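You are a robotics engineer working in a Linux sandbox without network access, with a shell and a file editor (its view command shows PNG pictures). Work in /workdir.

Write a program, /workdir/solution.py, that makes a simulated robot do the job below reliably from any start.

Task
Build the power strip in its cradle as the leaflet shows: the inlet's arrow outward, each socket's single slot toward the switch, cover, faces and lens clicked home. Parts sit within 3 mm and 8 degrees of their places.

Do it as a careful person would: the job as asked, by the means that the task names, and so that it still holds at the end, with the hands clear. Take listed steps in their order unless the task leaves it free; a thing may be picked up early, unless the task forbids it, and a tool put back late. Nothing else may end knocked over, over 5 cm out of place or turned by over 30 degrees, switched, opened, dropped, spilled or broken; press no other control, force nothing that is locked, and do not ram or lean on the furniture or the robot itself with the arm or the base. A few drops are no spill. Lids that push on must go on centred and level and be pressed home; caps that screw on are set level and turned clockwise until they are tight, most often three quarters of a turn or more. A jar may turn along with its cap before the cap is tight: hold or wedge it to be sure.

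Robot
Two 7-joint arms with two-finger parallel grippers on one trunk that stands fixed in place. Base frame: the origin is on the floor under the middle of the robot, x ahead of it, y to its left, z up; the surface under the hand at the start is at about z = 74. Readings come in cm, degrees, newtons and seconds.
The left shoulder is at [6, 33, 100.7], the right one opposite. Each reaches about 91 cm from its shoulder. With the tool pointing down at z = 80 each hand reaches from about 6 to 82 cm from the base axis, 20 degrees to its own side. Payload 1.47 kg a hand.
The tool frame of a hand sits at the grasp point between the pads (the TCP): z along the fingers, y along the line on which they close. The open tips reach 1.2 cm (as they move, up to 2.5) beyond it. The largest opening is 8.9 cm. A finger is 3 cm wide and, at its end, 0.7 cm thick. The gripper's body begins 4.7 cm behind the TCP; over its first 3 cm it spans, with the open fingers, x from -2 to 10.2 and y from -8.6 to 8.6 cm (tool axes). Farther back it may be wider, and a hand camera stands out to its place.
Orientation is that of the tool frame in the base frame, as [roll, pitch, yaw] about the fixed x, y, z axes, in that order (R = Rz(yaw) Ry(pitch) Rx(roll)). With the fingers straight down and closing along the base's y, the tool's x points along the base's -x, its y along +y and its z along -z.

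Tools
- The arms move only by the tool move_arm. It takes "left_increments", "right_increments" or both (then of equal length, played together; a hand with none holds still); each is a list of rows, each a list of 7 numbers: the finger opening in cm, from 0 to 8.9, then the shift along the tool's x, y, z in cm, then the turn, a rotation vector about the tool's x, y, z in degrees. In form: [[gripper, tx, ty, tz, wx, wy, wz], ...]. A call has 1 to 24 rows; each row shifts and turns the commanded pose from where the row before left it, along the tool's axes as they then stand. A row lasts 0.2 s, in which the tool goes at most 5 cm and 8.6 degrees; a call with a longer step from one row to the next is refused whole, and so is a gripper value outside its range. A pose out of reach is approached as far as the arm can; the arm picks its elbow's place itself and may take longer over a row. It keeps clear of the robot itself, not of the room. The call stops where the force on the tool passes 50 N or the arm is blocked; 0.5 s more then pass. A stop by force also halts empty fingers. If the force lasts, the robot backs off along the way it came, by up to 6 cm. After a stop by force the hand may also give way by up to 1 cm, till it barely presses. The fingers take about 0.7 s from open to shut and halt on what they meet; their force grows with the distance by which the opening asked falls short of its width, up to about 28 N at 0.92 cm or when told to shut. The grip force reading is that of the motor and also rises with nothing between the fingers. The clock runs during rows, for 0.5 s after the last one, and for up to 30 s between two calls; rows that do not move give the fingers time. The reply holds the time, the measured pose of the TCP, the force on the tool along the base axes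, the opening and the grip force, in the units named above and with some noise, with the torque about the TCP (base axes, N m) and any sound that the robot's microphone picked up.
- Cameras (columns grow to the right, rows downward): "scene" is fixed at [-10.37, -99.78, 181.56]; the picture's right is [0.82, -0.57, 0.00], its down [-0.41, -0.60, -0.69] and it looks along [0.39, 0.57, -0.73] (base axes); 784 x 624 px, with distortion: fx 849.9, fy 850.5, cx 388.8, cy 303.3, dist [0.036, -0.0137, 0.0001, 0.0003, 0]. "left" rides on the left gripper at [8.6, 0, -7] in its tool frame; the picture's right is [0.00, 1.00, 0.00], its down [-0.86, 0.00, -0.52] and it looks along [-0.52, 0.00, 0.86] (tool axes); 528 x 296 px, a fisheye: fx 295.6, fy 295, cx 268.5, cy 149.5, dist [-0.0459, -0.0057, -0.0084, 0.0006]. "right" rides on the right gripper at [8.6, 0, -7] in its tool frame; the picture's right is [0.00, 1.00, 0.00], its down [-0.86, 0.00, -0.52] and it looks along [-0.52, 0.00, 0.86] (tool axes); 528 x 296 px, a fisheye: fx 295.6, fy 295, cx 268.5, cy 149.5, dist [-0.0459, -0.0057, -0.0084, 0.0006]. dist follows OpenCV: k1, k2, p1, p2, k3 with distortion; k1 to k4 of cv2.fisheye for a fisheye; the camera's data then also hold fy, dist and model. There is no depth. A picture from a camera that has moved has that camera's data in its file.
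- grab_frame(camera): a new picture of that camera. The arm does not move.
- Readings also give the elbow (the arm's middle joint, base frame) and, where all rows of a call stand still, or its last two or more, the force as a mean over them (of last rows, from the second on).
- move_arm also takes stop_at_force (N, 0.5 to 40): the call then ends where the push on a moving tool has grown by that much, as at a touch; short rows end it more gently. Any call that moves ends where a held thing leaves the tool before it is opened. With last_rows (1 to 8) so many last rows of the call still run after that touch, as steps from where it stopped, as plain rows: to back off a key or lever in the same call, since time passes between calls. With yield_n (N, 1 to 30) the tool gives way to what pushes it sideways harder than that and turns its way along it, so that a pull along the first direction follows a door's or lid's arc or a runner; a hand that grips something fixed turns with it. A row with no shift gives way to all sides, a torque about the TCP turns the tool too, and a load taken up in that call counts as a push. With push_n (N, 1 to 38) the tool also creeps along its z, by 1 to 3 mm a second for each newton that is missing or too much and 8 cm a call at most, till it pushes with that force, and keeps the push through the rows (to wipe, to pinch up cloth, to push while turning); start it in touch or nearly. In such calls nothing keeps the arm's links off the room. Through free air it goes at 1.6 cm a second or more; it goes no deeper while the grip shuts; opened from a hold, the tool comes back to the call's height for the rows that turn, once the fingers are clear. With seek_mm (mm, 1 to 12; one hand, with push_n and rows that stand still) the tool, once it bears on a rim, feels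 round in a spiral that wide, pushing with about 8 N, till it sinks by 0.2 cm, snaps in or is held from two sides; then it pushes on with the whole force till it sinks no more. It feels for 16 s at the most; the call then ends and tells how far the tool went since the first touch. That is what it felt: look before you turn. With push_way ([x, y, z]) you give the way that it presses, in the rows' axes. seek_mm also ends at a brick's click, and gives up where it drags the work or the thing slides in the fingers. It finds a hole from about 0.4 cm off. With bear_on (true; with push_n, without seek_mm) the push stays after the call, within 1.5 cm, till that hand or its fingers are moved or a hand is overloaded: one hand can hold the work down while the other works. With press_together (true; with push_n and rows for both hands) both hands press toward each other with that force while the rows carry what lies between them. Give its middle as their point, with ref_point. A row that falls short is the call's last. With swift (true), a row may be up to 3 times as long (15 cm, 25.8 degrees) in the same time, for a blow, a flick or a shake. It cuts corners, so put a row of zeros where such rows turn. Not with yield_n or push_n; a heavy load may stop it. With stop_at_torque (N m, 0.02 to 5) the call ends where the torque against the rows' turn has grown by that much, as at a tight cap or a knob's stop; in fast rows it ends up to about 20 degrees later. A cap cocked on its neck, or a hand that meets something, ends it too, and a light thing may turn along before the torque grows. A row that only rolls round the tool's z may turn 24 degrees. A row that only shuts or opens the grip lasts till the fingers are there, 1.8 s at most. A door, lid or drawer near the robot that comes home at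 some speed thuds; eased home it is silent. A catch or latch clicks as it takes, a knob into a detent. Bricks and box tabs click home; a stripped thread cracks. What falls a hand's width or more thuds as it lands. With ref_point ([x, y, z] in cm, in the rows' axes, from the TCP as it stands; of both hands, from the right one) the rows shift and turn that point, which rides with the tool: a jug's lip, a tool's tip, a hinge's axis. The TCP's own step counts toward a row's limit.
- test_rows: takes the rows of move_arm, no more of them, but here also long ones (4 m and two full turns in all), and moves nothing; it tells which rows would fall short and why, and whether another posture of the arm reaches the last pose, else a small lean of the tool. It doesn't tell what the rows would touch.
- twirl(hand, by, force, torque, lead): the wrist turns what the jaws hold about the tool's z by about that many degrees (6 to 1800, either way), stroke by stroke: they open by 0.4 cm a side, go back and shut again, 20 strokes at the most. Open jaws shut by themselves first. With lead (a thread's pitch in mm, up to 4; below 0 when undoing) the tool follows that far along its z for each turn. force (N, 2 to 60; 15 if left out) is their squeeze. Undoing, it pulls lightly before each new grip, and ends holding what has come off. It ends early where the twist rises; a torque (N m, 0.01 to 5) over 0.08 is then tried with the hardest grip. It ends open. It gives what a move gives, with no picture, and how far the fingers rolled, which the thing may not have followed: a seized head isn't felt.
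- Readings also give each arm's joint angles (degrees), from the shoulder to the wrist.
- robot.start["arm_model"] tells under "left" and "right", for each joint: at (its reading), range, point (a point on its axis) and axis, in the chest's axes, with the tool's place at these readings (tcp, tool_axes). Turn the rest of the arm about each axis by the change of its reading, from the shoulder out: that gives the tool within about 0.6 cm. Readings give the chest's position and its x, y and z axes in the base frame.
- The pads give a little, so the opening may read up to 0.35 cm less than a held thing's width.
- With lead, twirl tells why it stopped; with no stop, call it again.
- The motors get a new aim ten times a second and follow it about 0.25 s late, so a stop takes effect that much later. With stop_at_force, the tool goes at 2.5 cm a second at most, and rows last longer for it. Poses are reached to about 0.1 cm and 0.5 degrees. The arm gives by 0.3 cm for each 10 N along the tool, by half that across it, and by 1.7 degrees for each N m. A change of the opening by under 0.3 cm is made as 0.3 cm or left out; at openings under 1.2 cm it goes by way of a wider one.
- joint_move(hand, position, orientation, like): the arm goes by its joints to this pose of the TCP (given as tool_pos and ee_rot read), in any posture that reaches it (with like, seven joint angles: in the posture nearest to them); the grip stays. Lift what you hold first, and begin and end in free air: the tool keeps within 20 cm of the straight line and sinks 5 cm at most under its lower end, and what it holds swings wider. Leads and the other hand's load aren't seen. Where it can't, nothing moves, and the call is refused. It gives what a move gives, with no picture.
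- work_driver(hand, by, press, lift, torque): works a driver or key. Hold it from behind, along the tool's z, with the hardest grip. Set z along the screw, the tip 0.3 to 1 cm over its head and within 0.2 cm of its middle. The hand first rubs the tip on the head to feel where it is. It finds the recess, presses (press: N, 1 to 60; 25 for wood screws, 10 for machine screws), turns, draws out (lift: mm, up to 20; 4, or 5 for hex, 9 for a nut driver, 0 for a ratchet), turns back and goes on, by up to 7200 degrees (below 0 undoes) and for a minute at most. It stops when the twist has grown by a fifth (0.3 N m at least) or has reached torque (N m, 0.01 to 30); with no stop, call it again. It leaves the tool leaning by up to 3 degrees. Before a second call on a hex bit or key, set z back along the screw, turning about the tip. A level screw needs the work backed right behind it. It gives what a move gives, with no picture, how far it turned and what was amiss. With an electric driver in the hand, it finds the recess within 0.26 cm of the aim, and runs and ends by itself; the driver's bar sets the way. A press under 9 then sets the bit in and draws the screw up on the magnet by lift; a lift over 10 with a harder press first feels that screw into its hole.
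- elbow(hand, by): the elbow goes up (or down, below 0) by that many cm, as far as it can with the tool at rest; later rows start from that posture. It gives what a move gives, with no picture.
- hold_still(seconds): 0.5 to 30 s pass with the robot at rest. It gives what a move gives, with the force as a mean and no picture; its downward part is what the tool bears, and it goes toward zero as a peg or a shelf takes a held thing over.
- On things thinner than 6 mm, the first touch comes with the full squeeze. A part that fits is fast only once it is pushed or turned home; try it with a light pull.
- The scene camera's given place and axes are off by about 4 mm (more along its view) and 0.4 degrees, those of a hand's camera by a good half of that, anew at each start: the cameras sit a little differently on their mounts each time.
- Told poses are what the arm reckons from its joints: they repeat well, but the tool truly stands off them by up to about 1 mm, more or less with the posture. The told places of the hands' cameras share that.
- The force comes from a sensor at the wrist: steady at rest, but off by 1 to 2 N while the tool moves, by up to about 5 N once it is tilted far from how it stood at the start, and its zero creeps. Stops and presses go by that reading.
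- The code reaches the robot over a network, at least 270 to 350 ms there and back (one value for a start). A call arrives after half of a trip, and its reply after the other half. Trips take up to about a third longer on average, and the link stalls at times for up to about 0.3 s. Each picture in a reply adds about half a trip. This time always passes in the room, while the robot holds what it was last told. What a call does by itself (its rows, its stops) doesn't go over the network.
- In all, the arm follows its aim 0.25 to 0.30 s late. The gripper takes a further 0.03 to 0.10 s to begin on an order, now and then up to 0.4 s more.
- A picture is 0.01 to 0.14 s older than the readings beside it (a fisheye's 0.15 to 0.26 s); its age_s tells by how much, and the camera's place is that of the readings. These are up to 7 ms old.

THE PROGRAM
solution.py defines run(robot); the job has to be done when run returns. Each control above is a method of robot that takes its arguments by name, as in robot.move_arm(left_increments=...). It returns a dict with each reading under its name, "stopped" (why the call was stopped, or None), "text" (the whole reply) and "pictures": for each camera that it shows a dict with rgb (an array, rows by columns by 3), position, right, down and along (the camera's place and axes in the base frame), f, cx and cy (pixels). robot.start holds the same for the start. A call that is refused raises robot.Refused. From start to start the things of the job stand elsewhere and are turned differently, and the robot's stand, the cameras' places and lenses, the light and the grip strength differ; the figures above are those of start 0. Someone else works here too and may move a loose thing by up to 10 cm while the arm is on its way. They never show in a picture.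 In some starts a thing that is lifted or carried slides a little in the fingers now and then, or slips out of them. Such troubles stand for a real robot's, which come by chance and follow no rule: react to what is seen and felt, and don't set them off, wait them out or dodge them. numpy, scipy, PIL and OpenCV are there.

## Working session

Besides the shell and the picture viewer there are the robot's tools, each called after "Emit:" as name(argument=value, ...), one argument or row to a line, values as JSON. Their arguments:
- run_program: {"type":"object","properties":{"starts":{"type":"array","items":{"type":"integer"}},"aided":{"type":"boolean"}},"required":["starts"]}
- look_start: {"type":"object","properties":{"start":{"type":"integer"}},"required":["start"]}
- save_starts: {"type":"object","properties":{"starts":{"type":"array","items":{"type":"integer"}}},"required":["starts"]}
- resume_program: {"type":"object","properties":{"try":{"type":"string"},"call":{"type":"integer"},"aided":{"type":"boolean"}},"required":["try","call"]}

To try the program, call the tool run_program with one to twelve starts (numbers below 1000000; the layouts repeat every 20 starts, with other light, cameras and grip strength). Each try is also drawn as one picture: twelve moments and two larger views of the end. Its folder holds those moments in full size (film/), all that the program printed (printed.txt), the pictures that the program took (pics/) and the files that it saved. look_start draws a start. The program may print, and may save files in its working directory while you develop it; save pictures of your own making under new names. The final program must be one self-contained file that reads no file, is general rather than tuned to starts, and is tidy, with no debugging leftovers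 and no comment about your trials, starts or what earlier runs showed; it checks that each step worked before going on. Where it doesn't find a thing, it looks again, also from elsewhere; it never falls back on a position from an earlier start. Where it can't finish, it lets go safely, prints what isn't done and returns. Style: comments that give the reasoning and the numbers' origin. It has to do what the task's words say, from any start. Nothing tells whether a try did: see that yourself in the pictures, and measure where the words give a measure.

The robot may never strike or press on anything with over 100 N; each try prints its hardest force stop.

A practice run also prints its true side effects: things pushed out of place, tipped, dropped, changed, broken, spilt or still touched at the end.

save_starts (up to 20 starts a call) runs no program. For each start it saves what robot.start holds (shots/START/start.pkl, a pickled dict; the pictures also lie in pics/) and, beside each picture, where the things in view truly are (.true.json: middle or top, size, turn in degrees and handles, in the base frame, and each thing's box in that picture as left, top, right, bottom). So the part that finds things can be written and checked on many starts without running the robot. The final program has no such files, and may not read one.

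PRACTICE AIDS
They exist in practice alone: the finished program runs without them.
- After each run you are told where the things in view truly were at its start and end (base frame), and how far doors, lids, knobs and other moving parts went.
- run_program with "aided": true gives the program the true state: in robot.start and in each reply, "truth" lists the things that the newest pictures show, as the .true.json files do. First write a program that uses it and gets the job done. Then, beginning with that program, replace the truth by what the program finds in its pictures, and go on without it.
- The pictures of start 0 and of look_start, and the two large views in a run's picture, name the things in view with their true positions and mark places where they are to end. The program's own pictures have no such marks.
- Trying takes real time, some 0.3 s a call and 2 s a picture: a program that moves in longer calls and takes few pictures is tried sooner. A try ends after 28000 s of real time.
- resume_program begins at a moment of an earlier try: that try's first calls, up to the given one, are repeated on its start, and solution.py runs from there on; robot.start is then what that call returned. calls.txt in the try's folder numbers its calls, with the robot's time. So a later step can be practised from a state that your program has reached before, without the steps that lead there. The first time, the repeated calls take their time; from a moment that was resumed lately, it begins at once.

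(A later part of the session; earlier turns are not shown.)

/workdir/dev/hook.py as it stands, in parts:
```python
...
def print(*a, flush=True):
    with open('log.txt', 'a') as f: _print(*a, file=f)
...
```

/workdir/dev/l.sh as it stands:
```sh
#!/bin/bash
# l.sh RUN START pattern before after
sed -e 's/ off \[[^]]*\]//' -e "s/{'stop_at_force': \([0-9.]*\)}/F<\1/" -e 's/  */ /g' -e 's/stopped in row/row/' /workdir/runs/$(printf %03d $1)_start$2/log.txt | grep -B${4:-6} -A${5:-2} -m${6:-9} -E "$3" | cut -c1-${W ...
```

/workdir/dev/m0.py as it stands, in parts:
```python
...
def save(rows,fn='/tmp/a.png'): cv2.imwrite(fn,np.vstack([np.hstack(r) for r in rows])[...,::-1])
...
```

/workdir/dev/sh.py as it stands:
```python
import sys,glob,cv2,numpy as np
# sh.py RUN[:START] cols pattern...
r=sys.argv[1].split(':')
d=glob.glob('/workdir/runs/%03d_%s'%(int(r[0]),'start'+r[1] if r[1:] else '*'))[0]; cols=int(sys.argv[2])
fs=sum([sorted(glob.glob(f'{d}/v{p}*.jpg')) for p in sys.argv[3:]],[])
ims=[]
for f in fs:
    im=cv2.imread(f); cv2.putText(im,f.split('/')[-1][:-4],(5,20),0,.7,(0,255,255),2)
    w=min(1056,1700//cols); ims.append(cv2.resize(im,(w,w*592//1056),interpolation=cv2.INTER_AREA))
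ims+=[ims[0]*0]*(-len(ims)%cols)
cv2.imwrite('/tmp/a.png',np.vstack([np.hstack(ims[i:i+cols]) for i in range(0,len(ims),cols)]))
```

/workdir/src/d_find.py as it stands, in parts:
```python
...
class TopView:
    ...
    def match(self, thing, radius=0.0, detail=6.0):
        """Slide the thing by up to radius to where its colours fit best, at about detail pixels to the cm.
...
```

View /tmp/a.png

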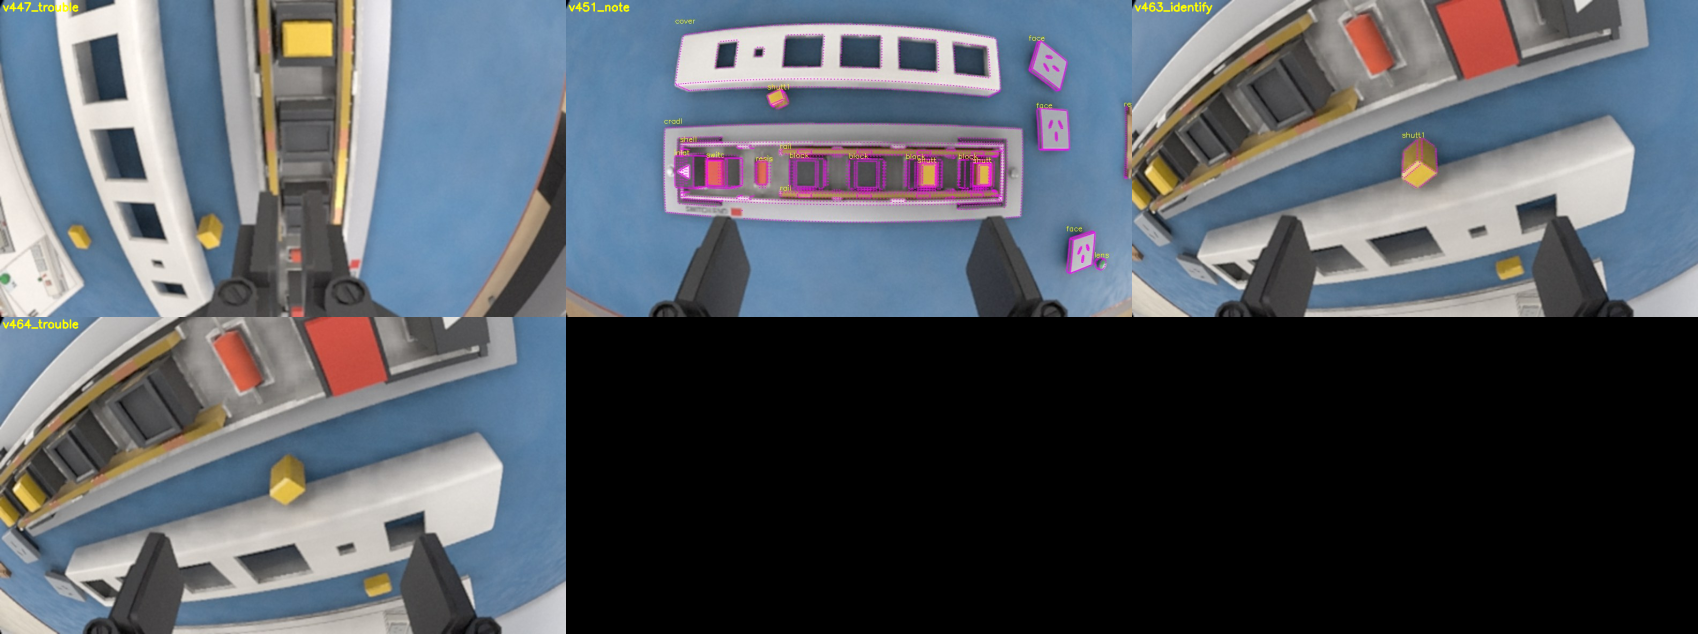

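```bash
cd /workdir && W=150 dev/l.sh 21 25 '^\[82\] TROUBLE' 0 75 1 | sed "s/{'stops so far.*//; s/ J \[[^]]*\]//" | grep -v "^ \.[0-9]* r [0-9]* \[" | cut -c1-140 | head -48; python3 dev/sh.py 21:25 3 083_trouble 087_close 095_load 102_after 118_after 187_trouble
```

```text
[82] TROUBLE the shell slipped out of the fingers
Trying again: the shell slipped out of the fingers
[85] elbow [ 6.7 -15.6 56.3 119.9 -13.8 85.4 123.3] [-0.02 0.03 -0.02] None
[86] PLAN shell insert right [29.8 -7.23 74.92] yaw -92.1 lean -0.0 5.6 7.4 [41.78 -3.41 74.74]
[89] close shell [29.74 -7.19 74.92] -92.16 0.78
 .90 r 24 F<6.0 [29.76 -7.24 76.36] F [-0.1 -0.1 -0.1] w 7.4 
[91] bottom [ 0.28 -2.12 -0. ] -0.0 0.63
[93] held 5.6 [-0.01 -0. 0.03 0. 0.1 0.06]
 .96 r 10 F<6.0 [41.76 -3.41 79.09] F [-0.2 -0.2 -1. ] w 5.6 
[97] load [ 0.01 -0. 0. 0. 0.09 0.04 0. ] 0.59 [ 0.01 -0. 0.01 0. 0.12 0.04 -0. ] 0.59 across 0.01
[97] strip [-0.01 0. -0.04] 0.93
 .98 r 10 F<6.0 [41.81 -3.38 77.41] F [-0.5 0.1 0.6] w 5.6 row 9 (right hand): F 
[98] touch shell [0.04 0.02 0.22] [ 1.09 -0.2 0.11] [-0.5 0.1 0.6]
[102] strip [-0.01 -0. -0.07] 0.94
[102] after [0.01 0.04 0.2 0.07 1.41 0.17] 0.6 0.46
[102] TROUBLE the shell is not home
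Trying again: the shell is not home
[103] PLAN shell insert right [41.81 -3.45 75.87] yaw 90.08 lean -0.0 5.6 7.4 [41.78 -3.41 74.74]
[106] close shell [41.81 -3.42 75.87] -89.8 0.58
 .107 r 22 F<6.0 [41.89 -3.44 77.41] F [-0.2 -0.2 -0.1] w 7.4 
[108] bottom [-0.02 0.01 0. ] 0.0 0.54
[109] held 5.6 [ 0.02 0.09 0.07 -0.13 -0.11 0.09]
 .112 r 10 F<6.0 [41.78 -3.46 79.11] F [-0.2 -0.2 -1.3] w 5.6 
[113] load [ 0.03 0.01 0.01 -0.02 -0.15 -0.08 0. ] 0.51 [ 0.02 0.01 0. -0.02 -0.51 -0.07 -0. ] 0.51 across 0.01
[113] strip [0.01 0.03 0.01] 0.97
 .114 r 10 F<6.0 [41.87 -3.24 77.48] F [-0.3 -0.3 0.6] w 5.6 row 10 (right hand): F 
[114] touch shell [0.08 0.08 0.24] [ 0.96 -0.18 -0.01] [-0.3 -0.3 0.6]
[118] strip [-0.01 0.05 -0.01] 0.93
[118] after [-0.11 0.08 0.22 -0.03 0.72 0.02] 0.44 0.53
[118] TROUBLE the shell is not home
Trying again: the shell is not home
[119] PLAN shell insert right [41.85 -3.26 75.89] yaw 90.0 lean -0.0 5.6 7.4 [41.78 -3.41 74.74]
[122] close shell [41.84 -3.29 75.89] -90.01 0.57
 .123 r 22 F<6.0 [41.87 -3.36 77.43] F [ 0.1 0.2 -0.1] w 7.4 
[124] bottom [0. 0.01 0. ] 0.14 0.53
[125] held 5.6 [-0.07 0. 0.06 0.07 -0.22 -0.13]
 .128 r 10 F<6.0 [41.76 -3.48 79.17] F [-0.1 -0.1 -1.2] w 5.6 
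[129] load [ 0.02 0. 0. 0.01 0.31 0.12 -0. ] 0.48 [ 0. 0.01 0.05 -0.01 1.73 0.04 0. ] 0.53 across 0.04
[129] strip [-0.01 0.02 0. ] 0.97
 .130 r 10 F<6.0 [41.82 -3.44 77.51] F [-0.1 -0.4 0.7] w 5.6 row 10 (right hand): F 
[130] touch shell [ 0.04 -0. 0.29] [ 0.9 -0.01 -0.12] [-0.1 -0.4 0.7]
[132] load [ 0.01 0. 0.02 -0.01 -0.32 -0.1 0.01] 0.51 [-0.02 0. 0.04 -0. -0.65 -0.1 0. ] 0.53 across 0.02
[132] strip [0.02 0.02 0.01] 0.94
 .133 r 10 F<6.0 [41.86 -3.27 77.51] F [ 0.1 -0.4 -0.2] w 5.6 row 10 (right hand): F 
[133] touch shell [0.05 0.06 0.27] [ 0.92 -0.1 0.28] [ 0.1 -0.4 -0.2]
[135] load [-0.01 -0. 0.01 -0.02 -0.3 -0.05 0.01] 0.53 [-0.02 0. 0.03 -0.01 -0.58 -0.03 0. ] 0.54 across 0.0
[135] strip [-0. 0.03 0. ] 0.95
 .136 r 10 F<6.0 [41.74 -3.42 77.48] F [ 0.1 -0.5 0.5] w 5.6 row 10 (right hand): F 
```

View /tmp/a.png

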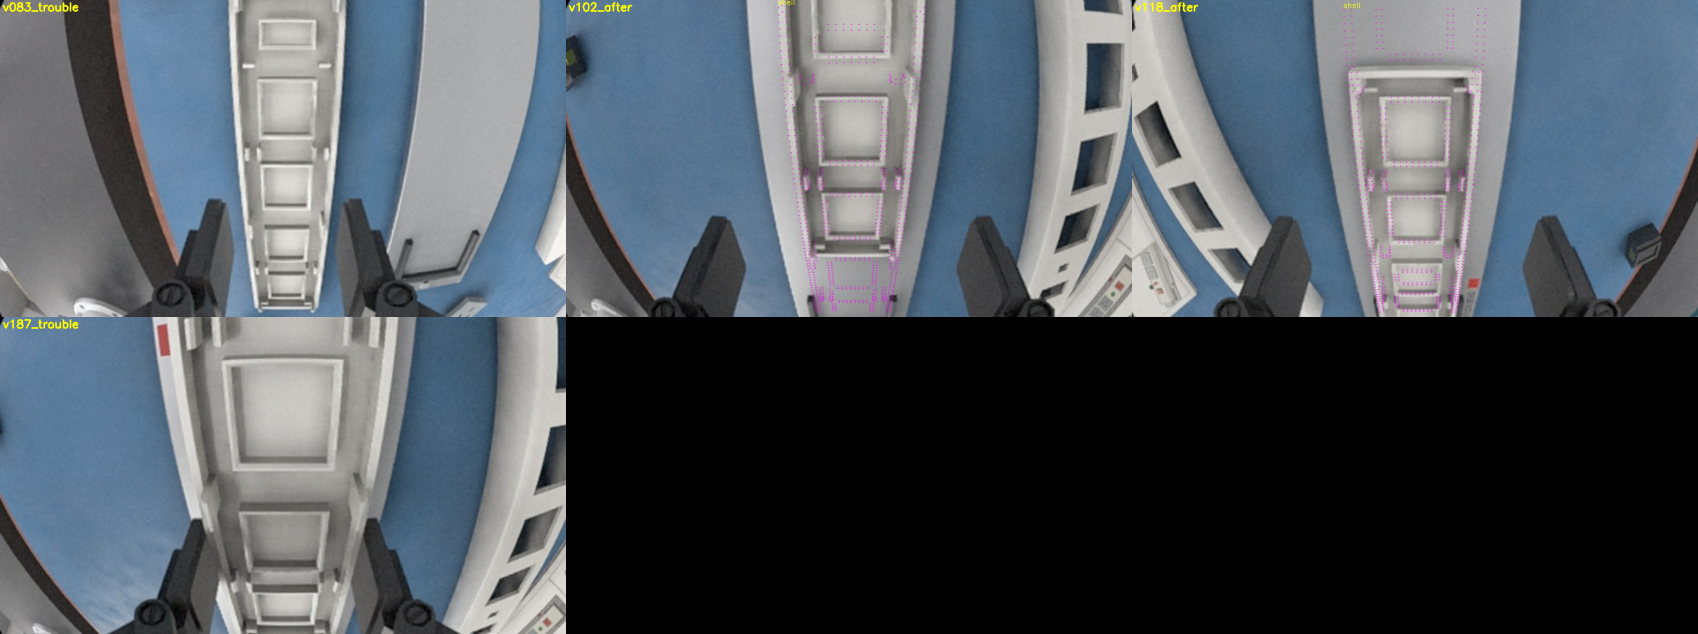

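```bash
cd /workdir && f() { W=170 dev/l.sh 21 $1 "$2" $3 $4 $5 | sed "s/{'stops so far.*//; s/ J \[[^]]*\]//" | cut -c1-150; }; f 25 'passed its limit' 3 2 1; echo; f 29 'passed its limit' 6 5 1; echo; f 26 'TROUBLE' 3 6 3 | grep -v Trying; echo; f 28 'TROUBLE the fingers met' 3 8 1; python3 dev/sh.py 21:26 3 240_bottom 246_bottom 341_trouble; cp /tmp/a.png /tmp/b.png;  python3 dev/sh.py 21:28 3 078_close 080_trouble 08*_note;  python3 -c "
from PIL import Image
a=Image.open('/tmp/b.png'); b=Image.open('/tmp/a.png'); c=Image.new('RGB',(max(a.width,b.width),a.height+b.height)); c.paste(a,(0,0)); c.paste(b,(0,a.height)); c.save('/tmp/a.png')"
```

```text
[440] strip [ 0.04 -0.07 -0.1 ] 0.6
 .441 r 10 F<6.0 [41.91 -0.87 79.92] F [0.3 0.6 1.2] w 2.0 row 9 (right hand): F 
[441] touch shutter [ 0.07 -0.01 0.12] [ 0.25 -0.11 0.36] [0.3 0.6 1.2]
 .442 r 12 F<32.0 [41.89 -0.77 79.73] F [-0.7 -0.2 2.3] w 2.0 row 8 (right hand): the force on the tool passed its limit at 50 N (the readings are fro
[442] pressed shutter [-0.02 0.1 -0.07] [ 0.15 -0.11 0.36] [-0.7 -0.2 2.3]
 .443 r 1 [41.92 -0.73 79.69] F [0. 1.1 0.6] w 2.68 

 .267 r 4 [ 46.88 -26.16 84.24] F [ 0.1 0.1 -0.3] w 2.0 
 .268 r 6 F<6.0 [ 46.81 -26.17 81.85] F [0.1 0.1 0.2] w 2.0 
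[269] load [-0. -0. 0. -0.01 0. 0.01 0.05] 0.87 [-0.06 0. 0.06 -0.01 0.05 0.01 0. ] 0.87 across -0.0
[269] strip [0.03 0.01 0.1 ] 0.62
 .270 r 10 F<6.0 [ 46.86 -26.17 80.07] F [0. 0.1 0.6] w 2.0 row 9 (right hand): F 
[270] touch shutter [ 0.02 -0.02 0.16] [ 0. -0.01 -0.23] [0. 0.1 0.6]
 .271 r 12 F<32.0 [ 46.94 -26.13 79.73] F [-0.9 -0.1 2.2] w 2.0 row 9 (right hand): the force on the tool passed its limit at 50 N (the readings are f
[271] pressed shutter [ 0.08 0.04 -0.18] [ 0.1 -0.01 0.07] [-0.9 -0.1 2.2]
 .272 r 1 [ 46.93 -26.13 79.72] F [ 0.1 0.1 -0.1] w 2.69 
 .273 r 2 [ 46.98 -26.21 83.63] F [-0.4 0. -0.2] w 2.69 
 .274 r 1 [ 47.01 -26.17 83.68] F [ 0. 0. -0.2] w 8.83 
[275] strip [0.05 0.03 0.04] 0.59

[238] close contact block [78.94 10.28 75.03] 105.13 0.53
 .239 l 14 F<6.0 [78.43 10.06 77.23] F [ 0.2 1.2 -0.6] w 4.8 
[240] bottom [-0.07 -0.05 0. ] -0.5 0.38
[240] TROUBLE the contact block is not between the fingers
[241] PLAN contact block set down left [78.94 10.28 75.03] yaw -164.87 lean 20.0 3.0 4.8 [48. 0. 74.01]
 .242 l 3 [78.34 10.1 83.58] F [ 0.1 1. -1.1] w 4.8 
 .243 l 1 [78.5 10.09 83.91] F [-0.1 0.9 -0.5] w 4.8 
[244] close contact block [78.94 10.24 75.03] 105.32 0.47
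 .245 l 15 F<6.0 [78.45 10.04 77.2 ] F [ 0. 1.1 -0.6] w 4.8 
[246] bottom [-0.04 -0.02 0. ] -0.33 0.37
[246] TROUBLE the contact block is not between the fingers
[247] PLAN contact block set down left [78.94 10.24 75.03] yaw -164.68 lean 20.0 3.0 4.8 [48. 0. 74.01]
 .248 l 3 [78.41 10.11 83.55] F [ 0.1 1. -0.5] w 4.8 
 .249 l 1 [78.42 10.13 83.77] F [ 0. 1.1 -0.7] w 4.8 
[250] close contact block [78.9 10.25 75.03] 104.87 0.52
 .251 l 14 F<6.0 [78.45 10.07 77.18] F [ 0. 1. -0.4] w 4.8 
--
 .338 r 17 [ 73.72 -11.69 87.68] F [ 0.2 -0.4 -1.1] w 7.36 
[339] close cover [73.93 -9.56 75.56] 87.71 0.82
 .340 r 22 F<6.0 [ 73.84 -11.56 78.84] F [-0.7 -0.6 0.3] w 7.36 row 22 (right hand): F 
[340] TROUBLE the fingers met something beside the cover
[341] PLAN cover insert right [73.93 -9.56 75.56] yaw 87.71 lean -0.0 5.6 7.4 [61.78 -3.48 75.86]
 .342 r 2 [ 73.86 -11.48 82.67] F [ 0.4 -0.4 -1.2] w 7.36 
 .343 r 2 [ 73.81 -11.55 87.81] F [ 0. -0.2 -1.4] w 7.36 
[344] gone cover [73.93 -9.56 75.56] (np.float64(-58.180400100087844), np.float64(-0.27107333520651866), np.float64(0.4963523372061605), np.float64(0.
 .345 r 16 [ 70.29 -9.57 101.54] F [-0.1 -0.4 -0.8] w 8.83 

 .77 r 18 [29.17 -5.01 87.93] F [ 0.2 -0.1 -0.3] w 7.35 
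[78] close shell [29.03 -9.58 74.95] -91.65 0.75
 .79 r 24 F<6.0 [29.15 -5.12 77.19] F [ 0.6 -0.3 1.2] w 7.38 row 24 (right hand): F 
[79] TROUBLE the fingers met something beside the shell
Trying again: the fingers met something beside the shell
[80] PLAN shell insert right [29.03 -9.58 74.95] yaw -91.65 lean -0.0 5.6 7.4 [41.81 -8.42 74.77]
 .81 r 3 [29.16 -5.13 82.83] F [-0.3 -0.5 -0.3] w 7.35 
 .82 r 2 [29.17 -5.1 87.88] F [0.1 0.1 0.2] w 7.35 
[83] gone shell [29.03 -9.58 74.95] (np.float64(-124.15454536061999), np.float64(-0.6723723168023686), np.float64(0.8136913301906128), np.float64(0.88
 .84 r 24 [27.31 -6.33 99.93] F [ 0.1 0. -0.1] w 8.89 
 .85 r 3 [ 27.1 -6.42 101.44] F [ 0.4 -0.3 -0.4] w 8.89 
[86] elbow [ 22.1 -18.3 41.2 125.1 -14.8 85.3 123.6] [ 0.04 -0.04 0.03] None
```

View /tmp/a.png

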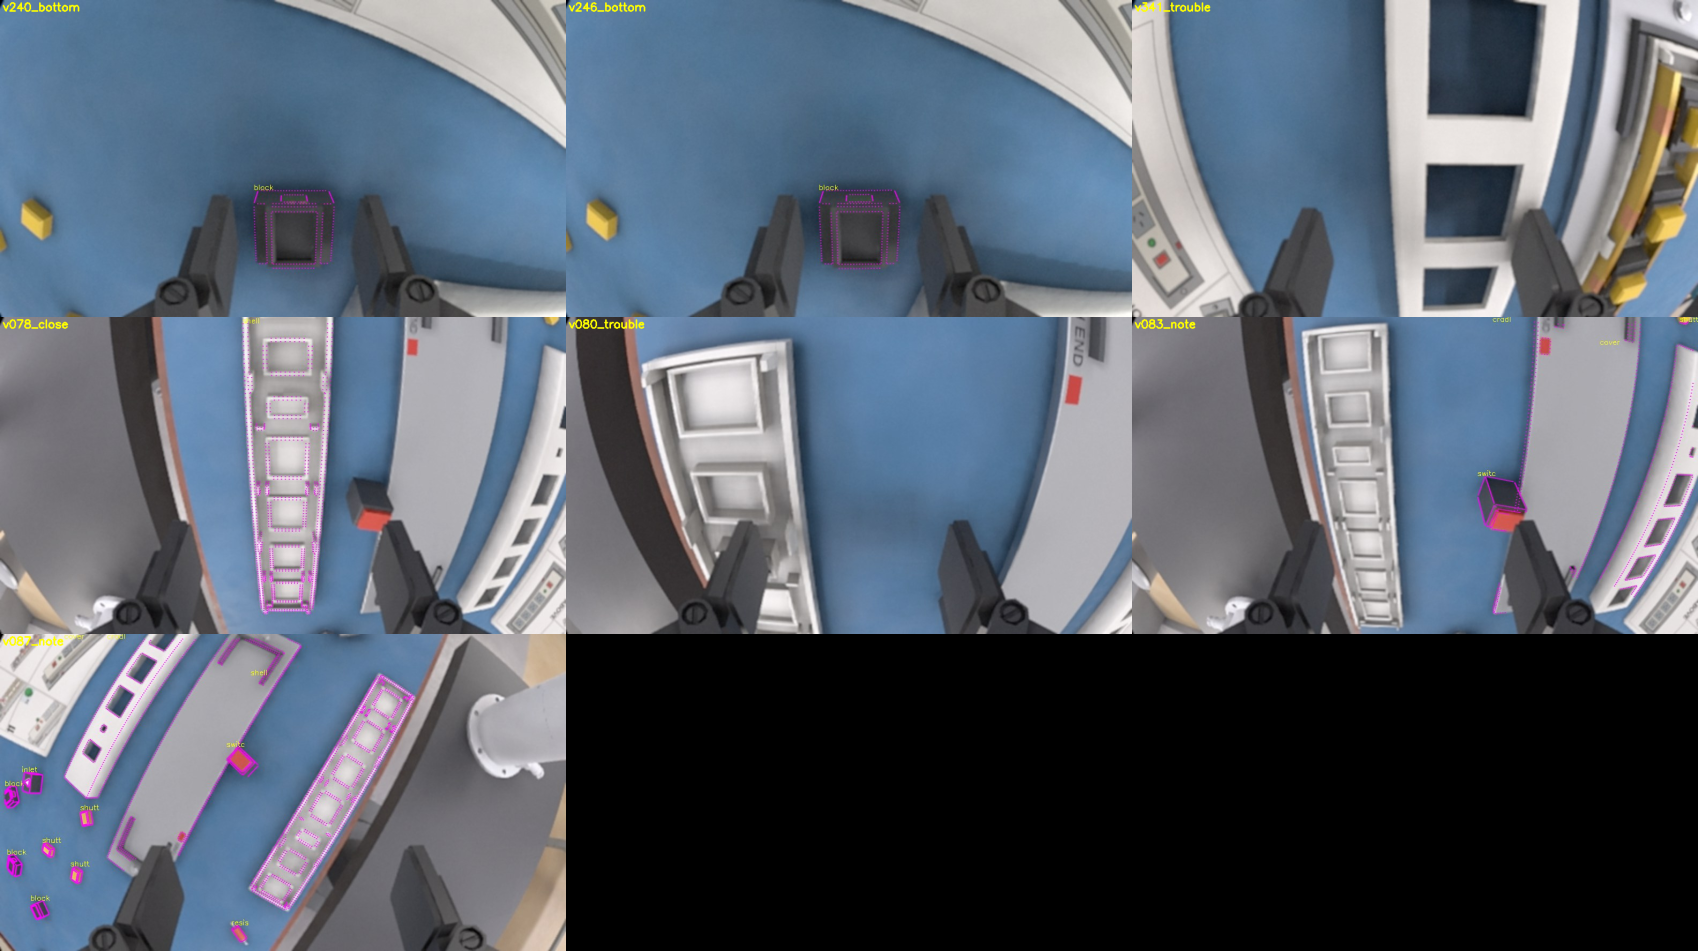

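```bash
cd /workdir && cat > dev/t9.py <<'E'
# support by kind in close / bottom / load / after views, and slides in the fingers
import re,glob,sys,collections,numpy as np
S=collections.defaultdict(list); slides=[]
for d in sorted(glob.glob('/workdir/runs/*')):
    if int(d.split('/')[-1][:3])<int(sys.argv[1]): continue
    k=None
    for l in open(d+'/log.txt'):
        m=re.match(r'\[(\d+)\] (close|bottom|load|after) (.*)',l)
        if not m: continue
        nums=[float(x) for x in re.findall(r'-?\d+\.?\d*(?:e-?\d+)?',m[3])]
        if m[2]=='close': k=m[3].split(' [')[0]
        if m[2]=='load':
            S[k,'load'].append(max(nums[7],nums[15]))
            if nums[15]>nums[7]+.07 and (abs(nums[-1])>.08 or abs(nums[12])>3): slides.append('%s:%s %s %s %.2f>%.2f'%(d[-11:],m[1],k,np.round(np.array(nums[8:14])[[0,2,4]],2),nums[15],nums[7]))
        elif 'nan' not in l: S[k,m[2]].append(nums[-1])
for k in sorted({k for k,_ in S}): print('%-22s'%k,' | '.join('%s %s..%.2f'%(w,np.sort(S[k,w])[:4].round(2).tolist(),np.median(S[k,w])) for w in ('close','bottom','load','after') if S[k,w]))
print(len(slides)); print('\n'.join(slides[:int(sys.argv[2])]))
E
python3 dev/t9.py 19 16
```

```text
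contact block          close [0.47, 0.5, 0.51, 0.52]..0.63 | bottom [0.0, 0.01, 0.01, 0.37]..0.59 | load [0.5, 0.54, 0.56, 0.56]..0.63 | after [0.51, 0.53, 0.53, 0.53]..0.60
cover                  close [0.81, 0.82, 0.82, 0.87]..0.92 | bottom [0.54, 0.64, 0.73, 0.76]..0.80 | load [0.66, 0.71, 0.71, 0.73]..0.79 | after [0.85, 0.89, 0.9, 0.9]..0.92
inlet                  close [0.7, 0.7, 0.71, 0.72]..0.82 | bottom [0.62, 0.66, 0.68, 0.69]..0.73 | load [0.82, 0.83, 0.83, 0.85]..0.89 | after [0.68, 0.72, 0.72, 0.72]..0.76
lens                   close [0.82, 0.83, 0.84, 0.84]..0.88 | bottom [0.5, 0.52, 0.58, 0.6]..0.69 | load [0.63, 0.63, 0.65, 0.65]..0.71 | after [0.71, 0.73, 0.75, 0.78]..0.80
rail                   close [0.71, 0.71, 0.77, 0.79]..0.87 | bottom [0.53, 0.71, 0.71, 0.74]..0.83 | load [0.53, 0.68, 0.68, 0.69]..0.82 | after [0.63, 0.75, 0.76, 0.76]..0.82
resistor               close [0.83, 0.83, 0.85, 0.85]..0.88 | bottom [0.01, 0.72, 0.73, 0.73]..0.81 | load [0.62, 0.69, 0.72, 0.73]..0.77 | after [0.61, 0.65, 0.67, 0.69]..0.77
shell                  close [0.43, 0.57, 0.57, 0.58]..0.77 | bottom [0.39, 0.53, 0.54, 0.56]..0.72 | load [0.39, 0.4, 0.51, 0.53]..0.67 | after [0.46, 0.53, 0.55, 0.73]..0.76
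shutter                close [0.64, 0.67, 0.68, 0.68]..0.76 | bottom [0.02, 0.76, 0.77, 0.78]..0.89 | load [0.74, 0.74, 0.75, 0.75]..0.86 | after [0.67, 0.69, 0.69, 0.69]..0.75
socket face            close [0.58, 0.62, 0.65, 0.65]..0.90 | bottom [0.44, 0.66, 0.67, 0.69]..0.78 | load [0.66, 0.67, 0.68, 0.69]..0.76 | after [0.69, 0.75, 0.76, 0.76]..0.82
switch                 close [0.8, 0.83, 0.84, 0.84]..0.87 | bottom [0.55, 0.73, 0.74, 0.75]..0.83 | load [0.65, 0.71, 0.73, 0.74]..0.80 | after [0.72, 0.75, 0.76, 0.78]..0.82
toppled contact block  close [0.6]..0.60 | bottom [0.55]..0.55
toppled inlet          close [0.75, 0.78, 0.8, 0.81]..0.80 | bottom [0.55, 0.57, 0.66, 0.68]..0.66
toppled rail           close [0.4, 0.4, 0.41, 0.41]..0.41 | bottom [0.35, 0.36, 0.36, 0.36]..0.68 | load [0.78, 0.79, 0.79]..0.79 | after [0.79, 0.81]..0.80
toppled shutter        close [0.36, 0.41, 0.45, 0.71]..0.78 | bottom [0.21, 0.54, 0.68, 0.72]..0.76
toppled socket face    close [0.62, 0.64, 0.67, 0.69]..0.67 | bottom [0.57, 0.59, 0.7, 0.79]..0.70
toppled switch         close [0.77, 0.86]..0.81 | bottom [0.77, 0.79]..0.78
18
019_start10:114 rail [ 0.05  0.1  -2.  ] 0.82>0.69
019_start10:204 contact block [-0.02  0.34 -0.6 ] 0.58>0.25
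019_start14:191 contact block [ 0.09  0.16 -0.07] 0.63>0.30
019_start15:142 inlet [-0.1   0.31  0.84] 0.94>0.75
019_start15:222 contact block [ 0.02  0.26 -0.02] 0.65>0.31
019_start15:462 socket face [0.02 0.18 1.75] 0.76>0.50
/019_start7:399 lens [-0.09 -0.15 -0.08] 0.63>0.14
/019_start8:306 contact block [ 0.02  0.16 -0.55] 0.65>0.31
020_start17:201 toppled rail [-0.12 -0.02  1.56] 0.78>0.66
021_start18:436 cover [ 0.    0.52 -0.25] 0.82>0.20
021_start18:452 socket face [0.07 0.2  0.02] 0.83>0.18
021_start19:283 contact block [-0.12 -0.04  0.15] 0.66>0.50
021_start19:356 contact block [ 0.01 -0.23  0.07] 0.63>0.54
021_start21:234 contact block [-0.04  0.31 -0.69] 0.60>0.31
021_start22:392 lens [-0.14 -0.11 -1.28] 0.65>0.16
021_start23:389 socket face [ 0.01 -0.15 -2.4 ] 0.83>0.45
```

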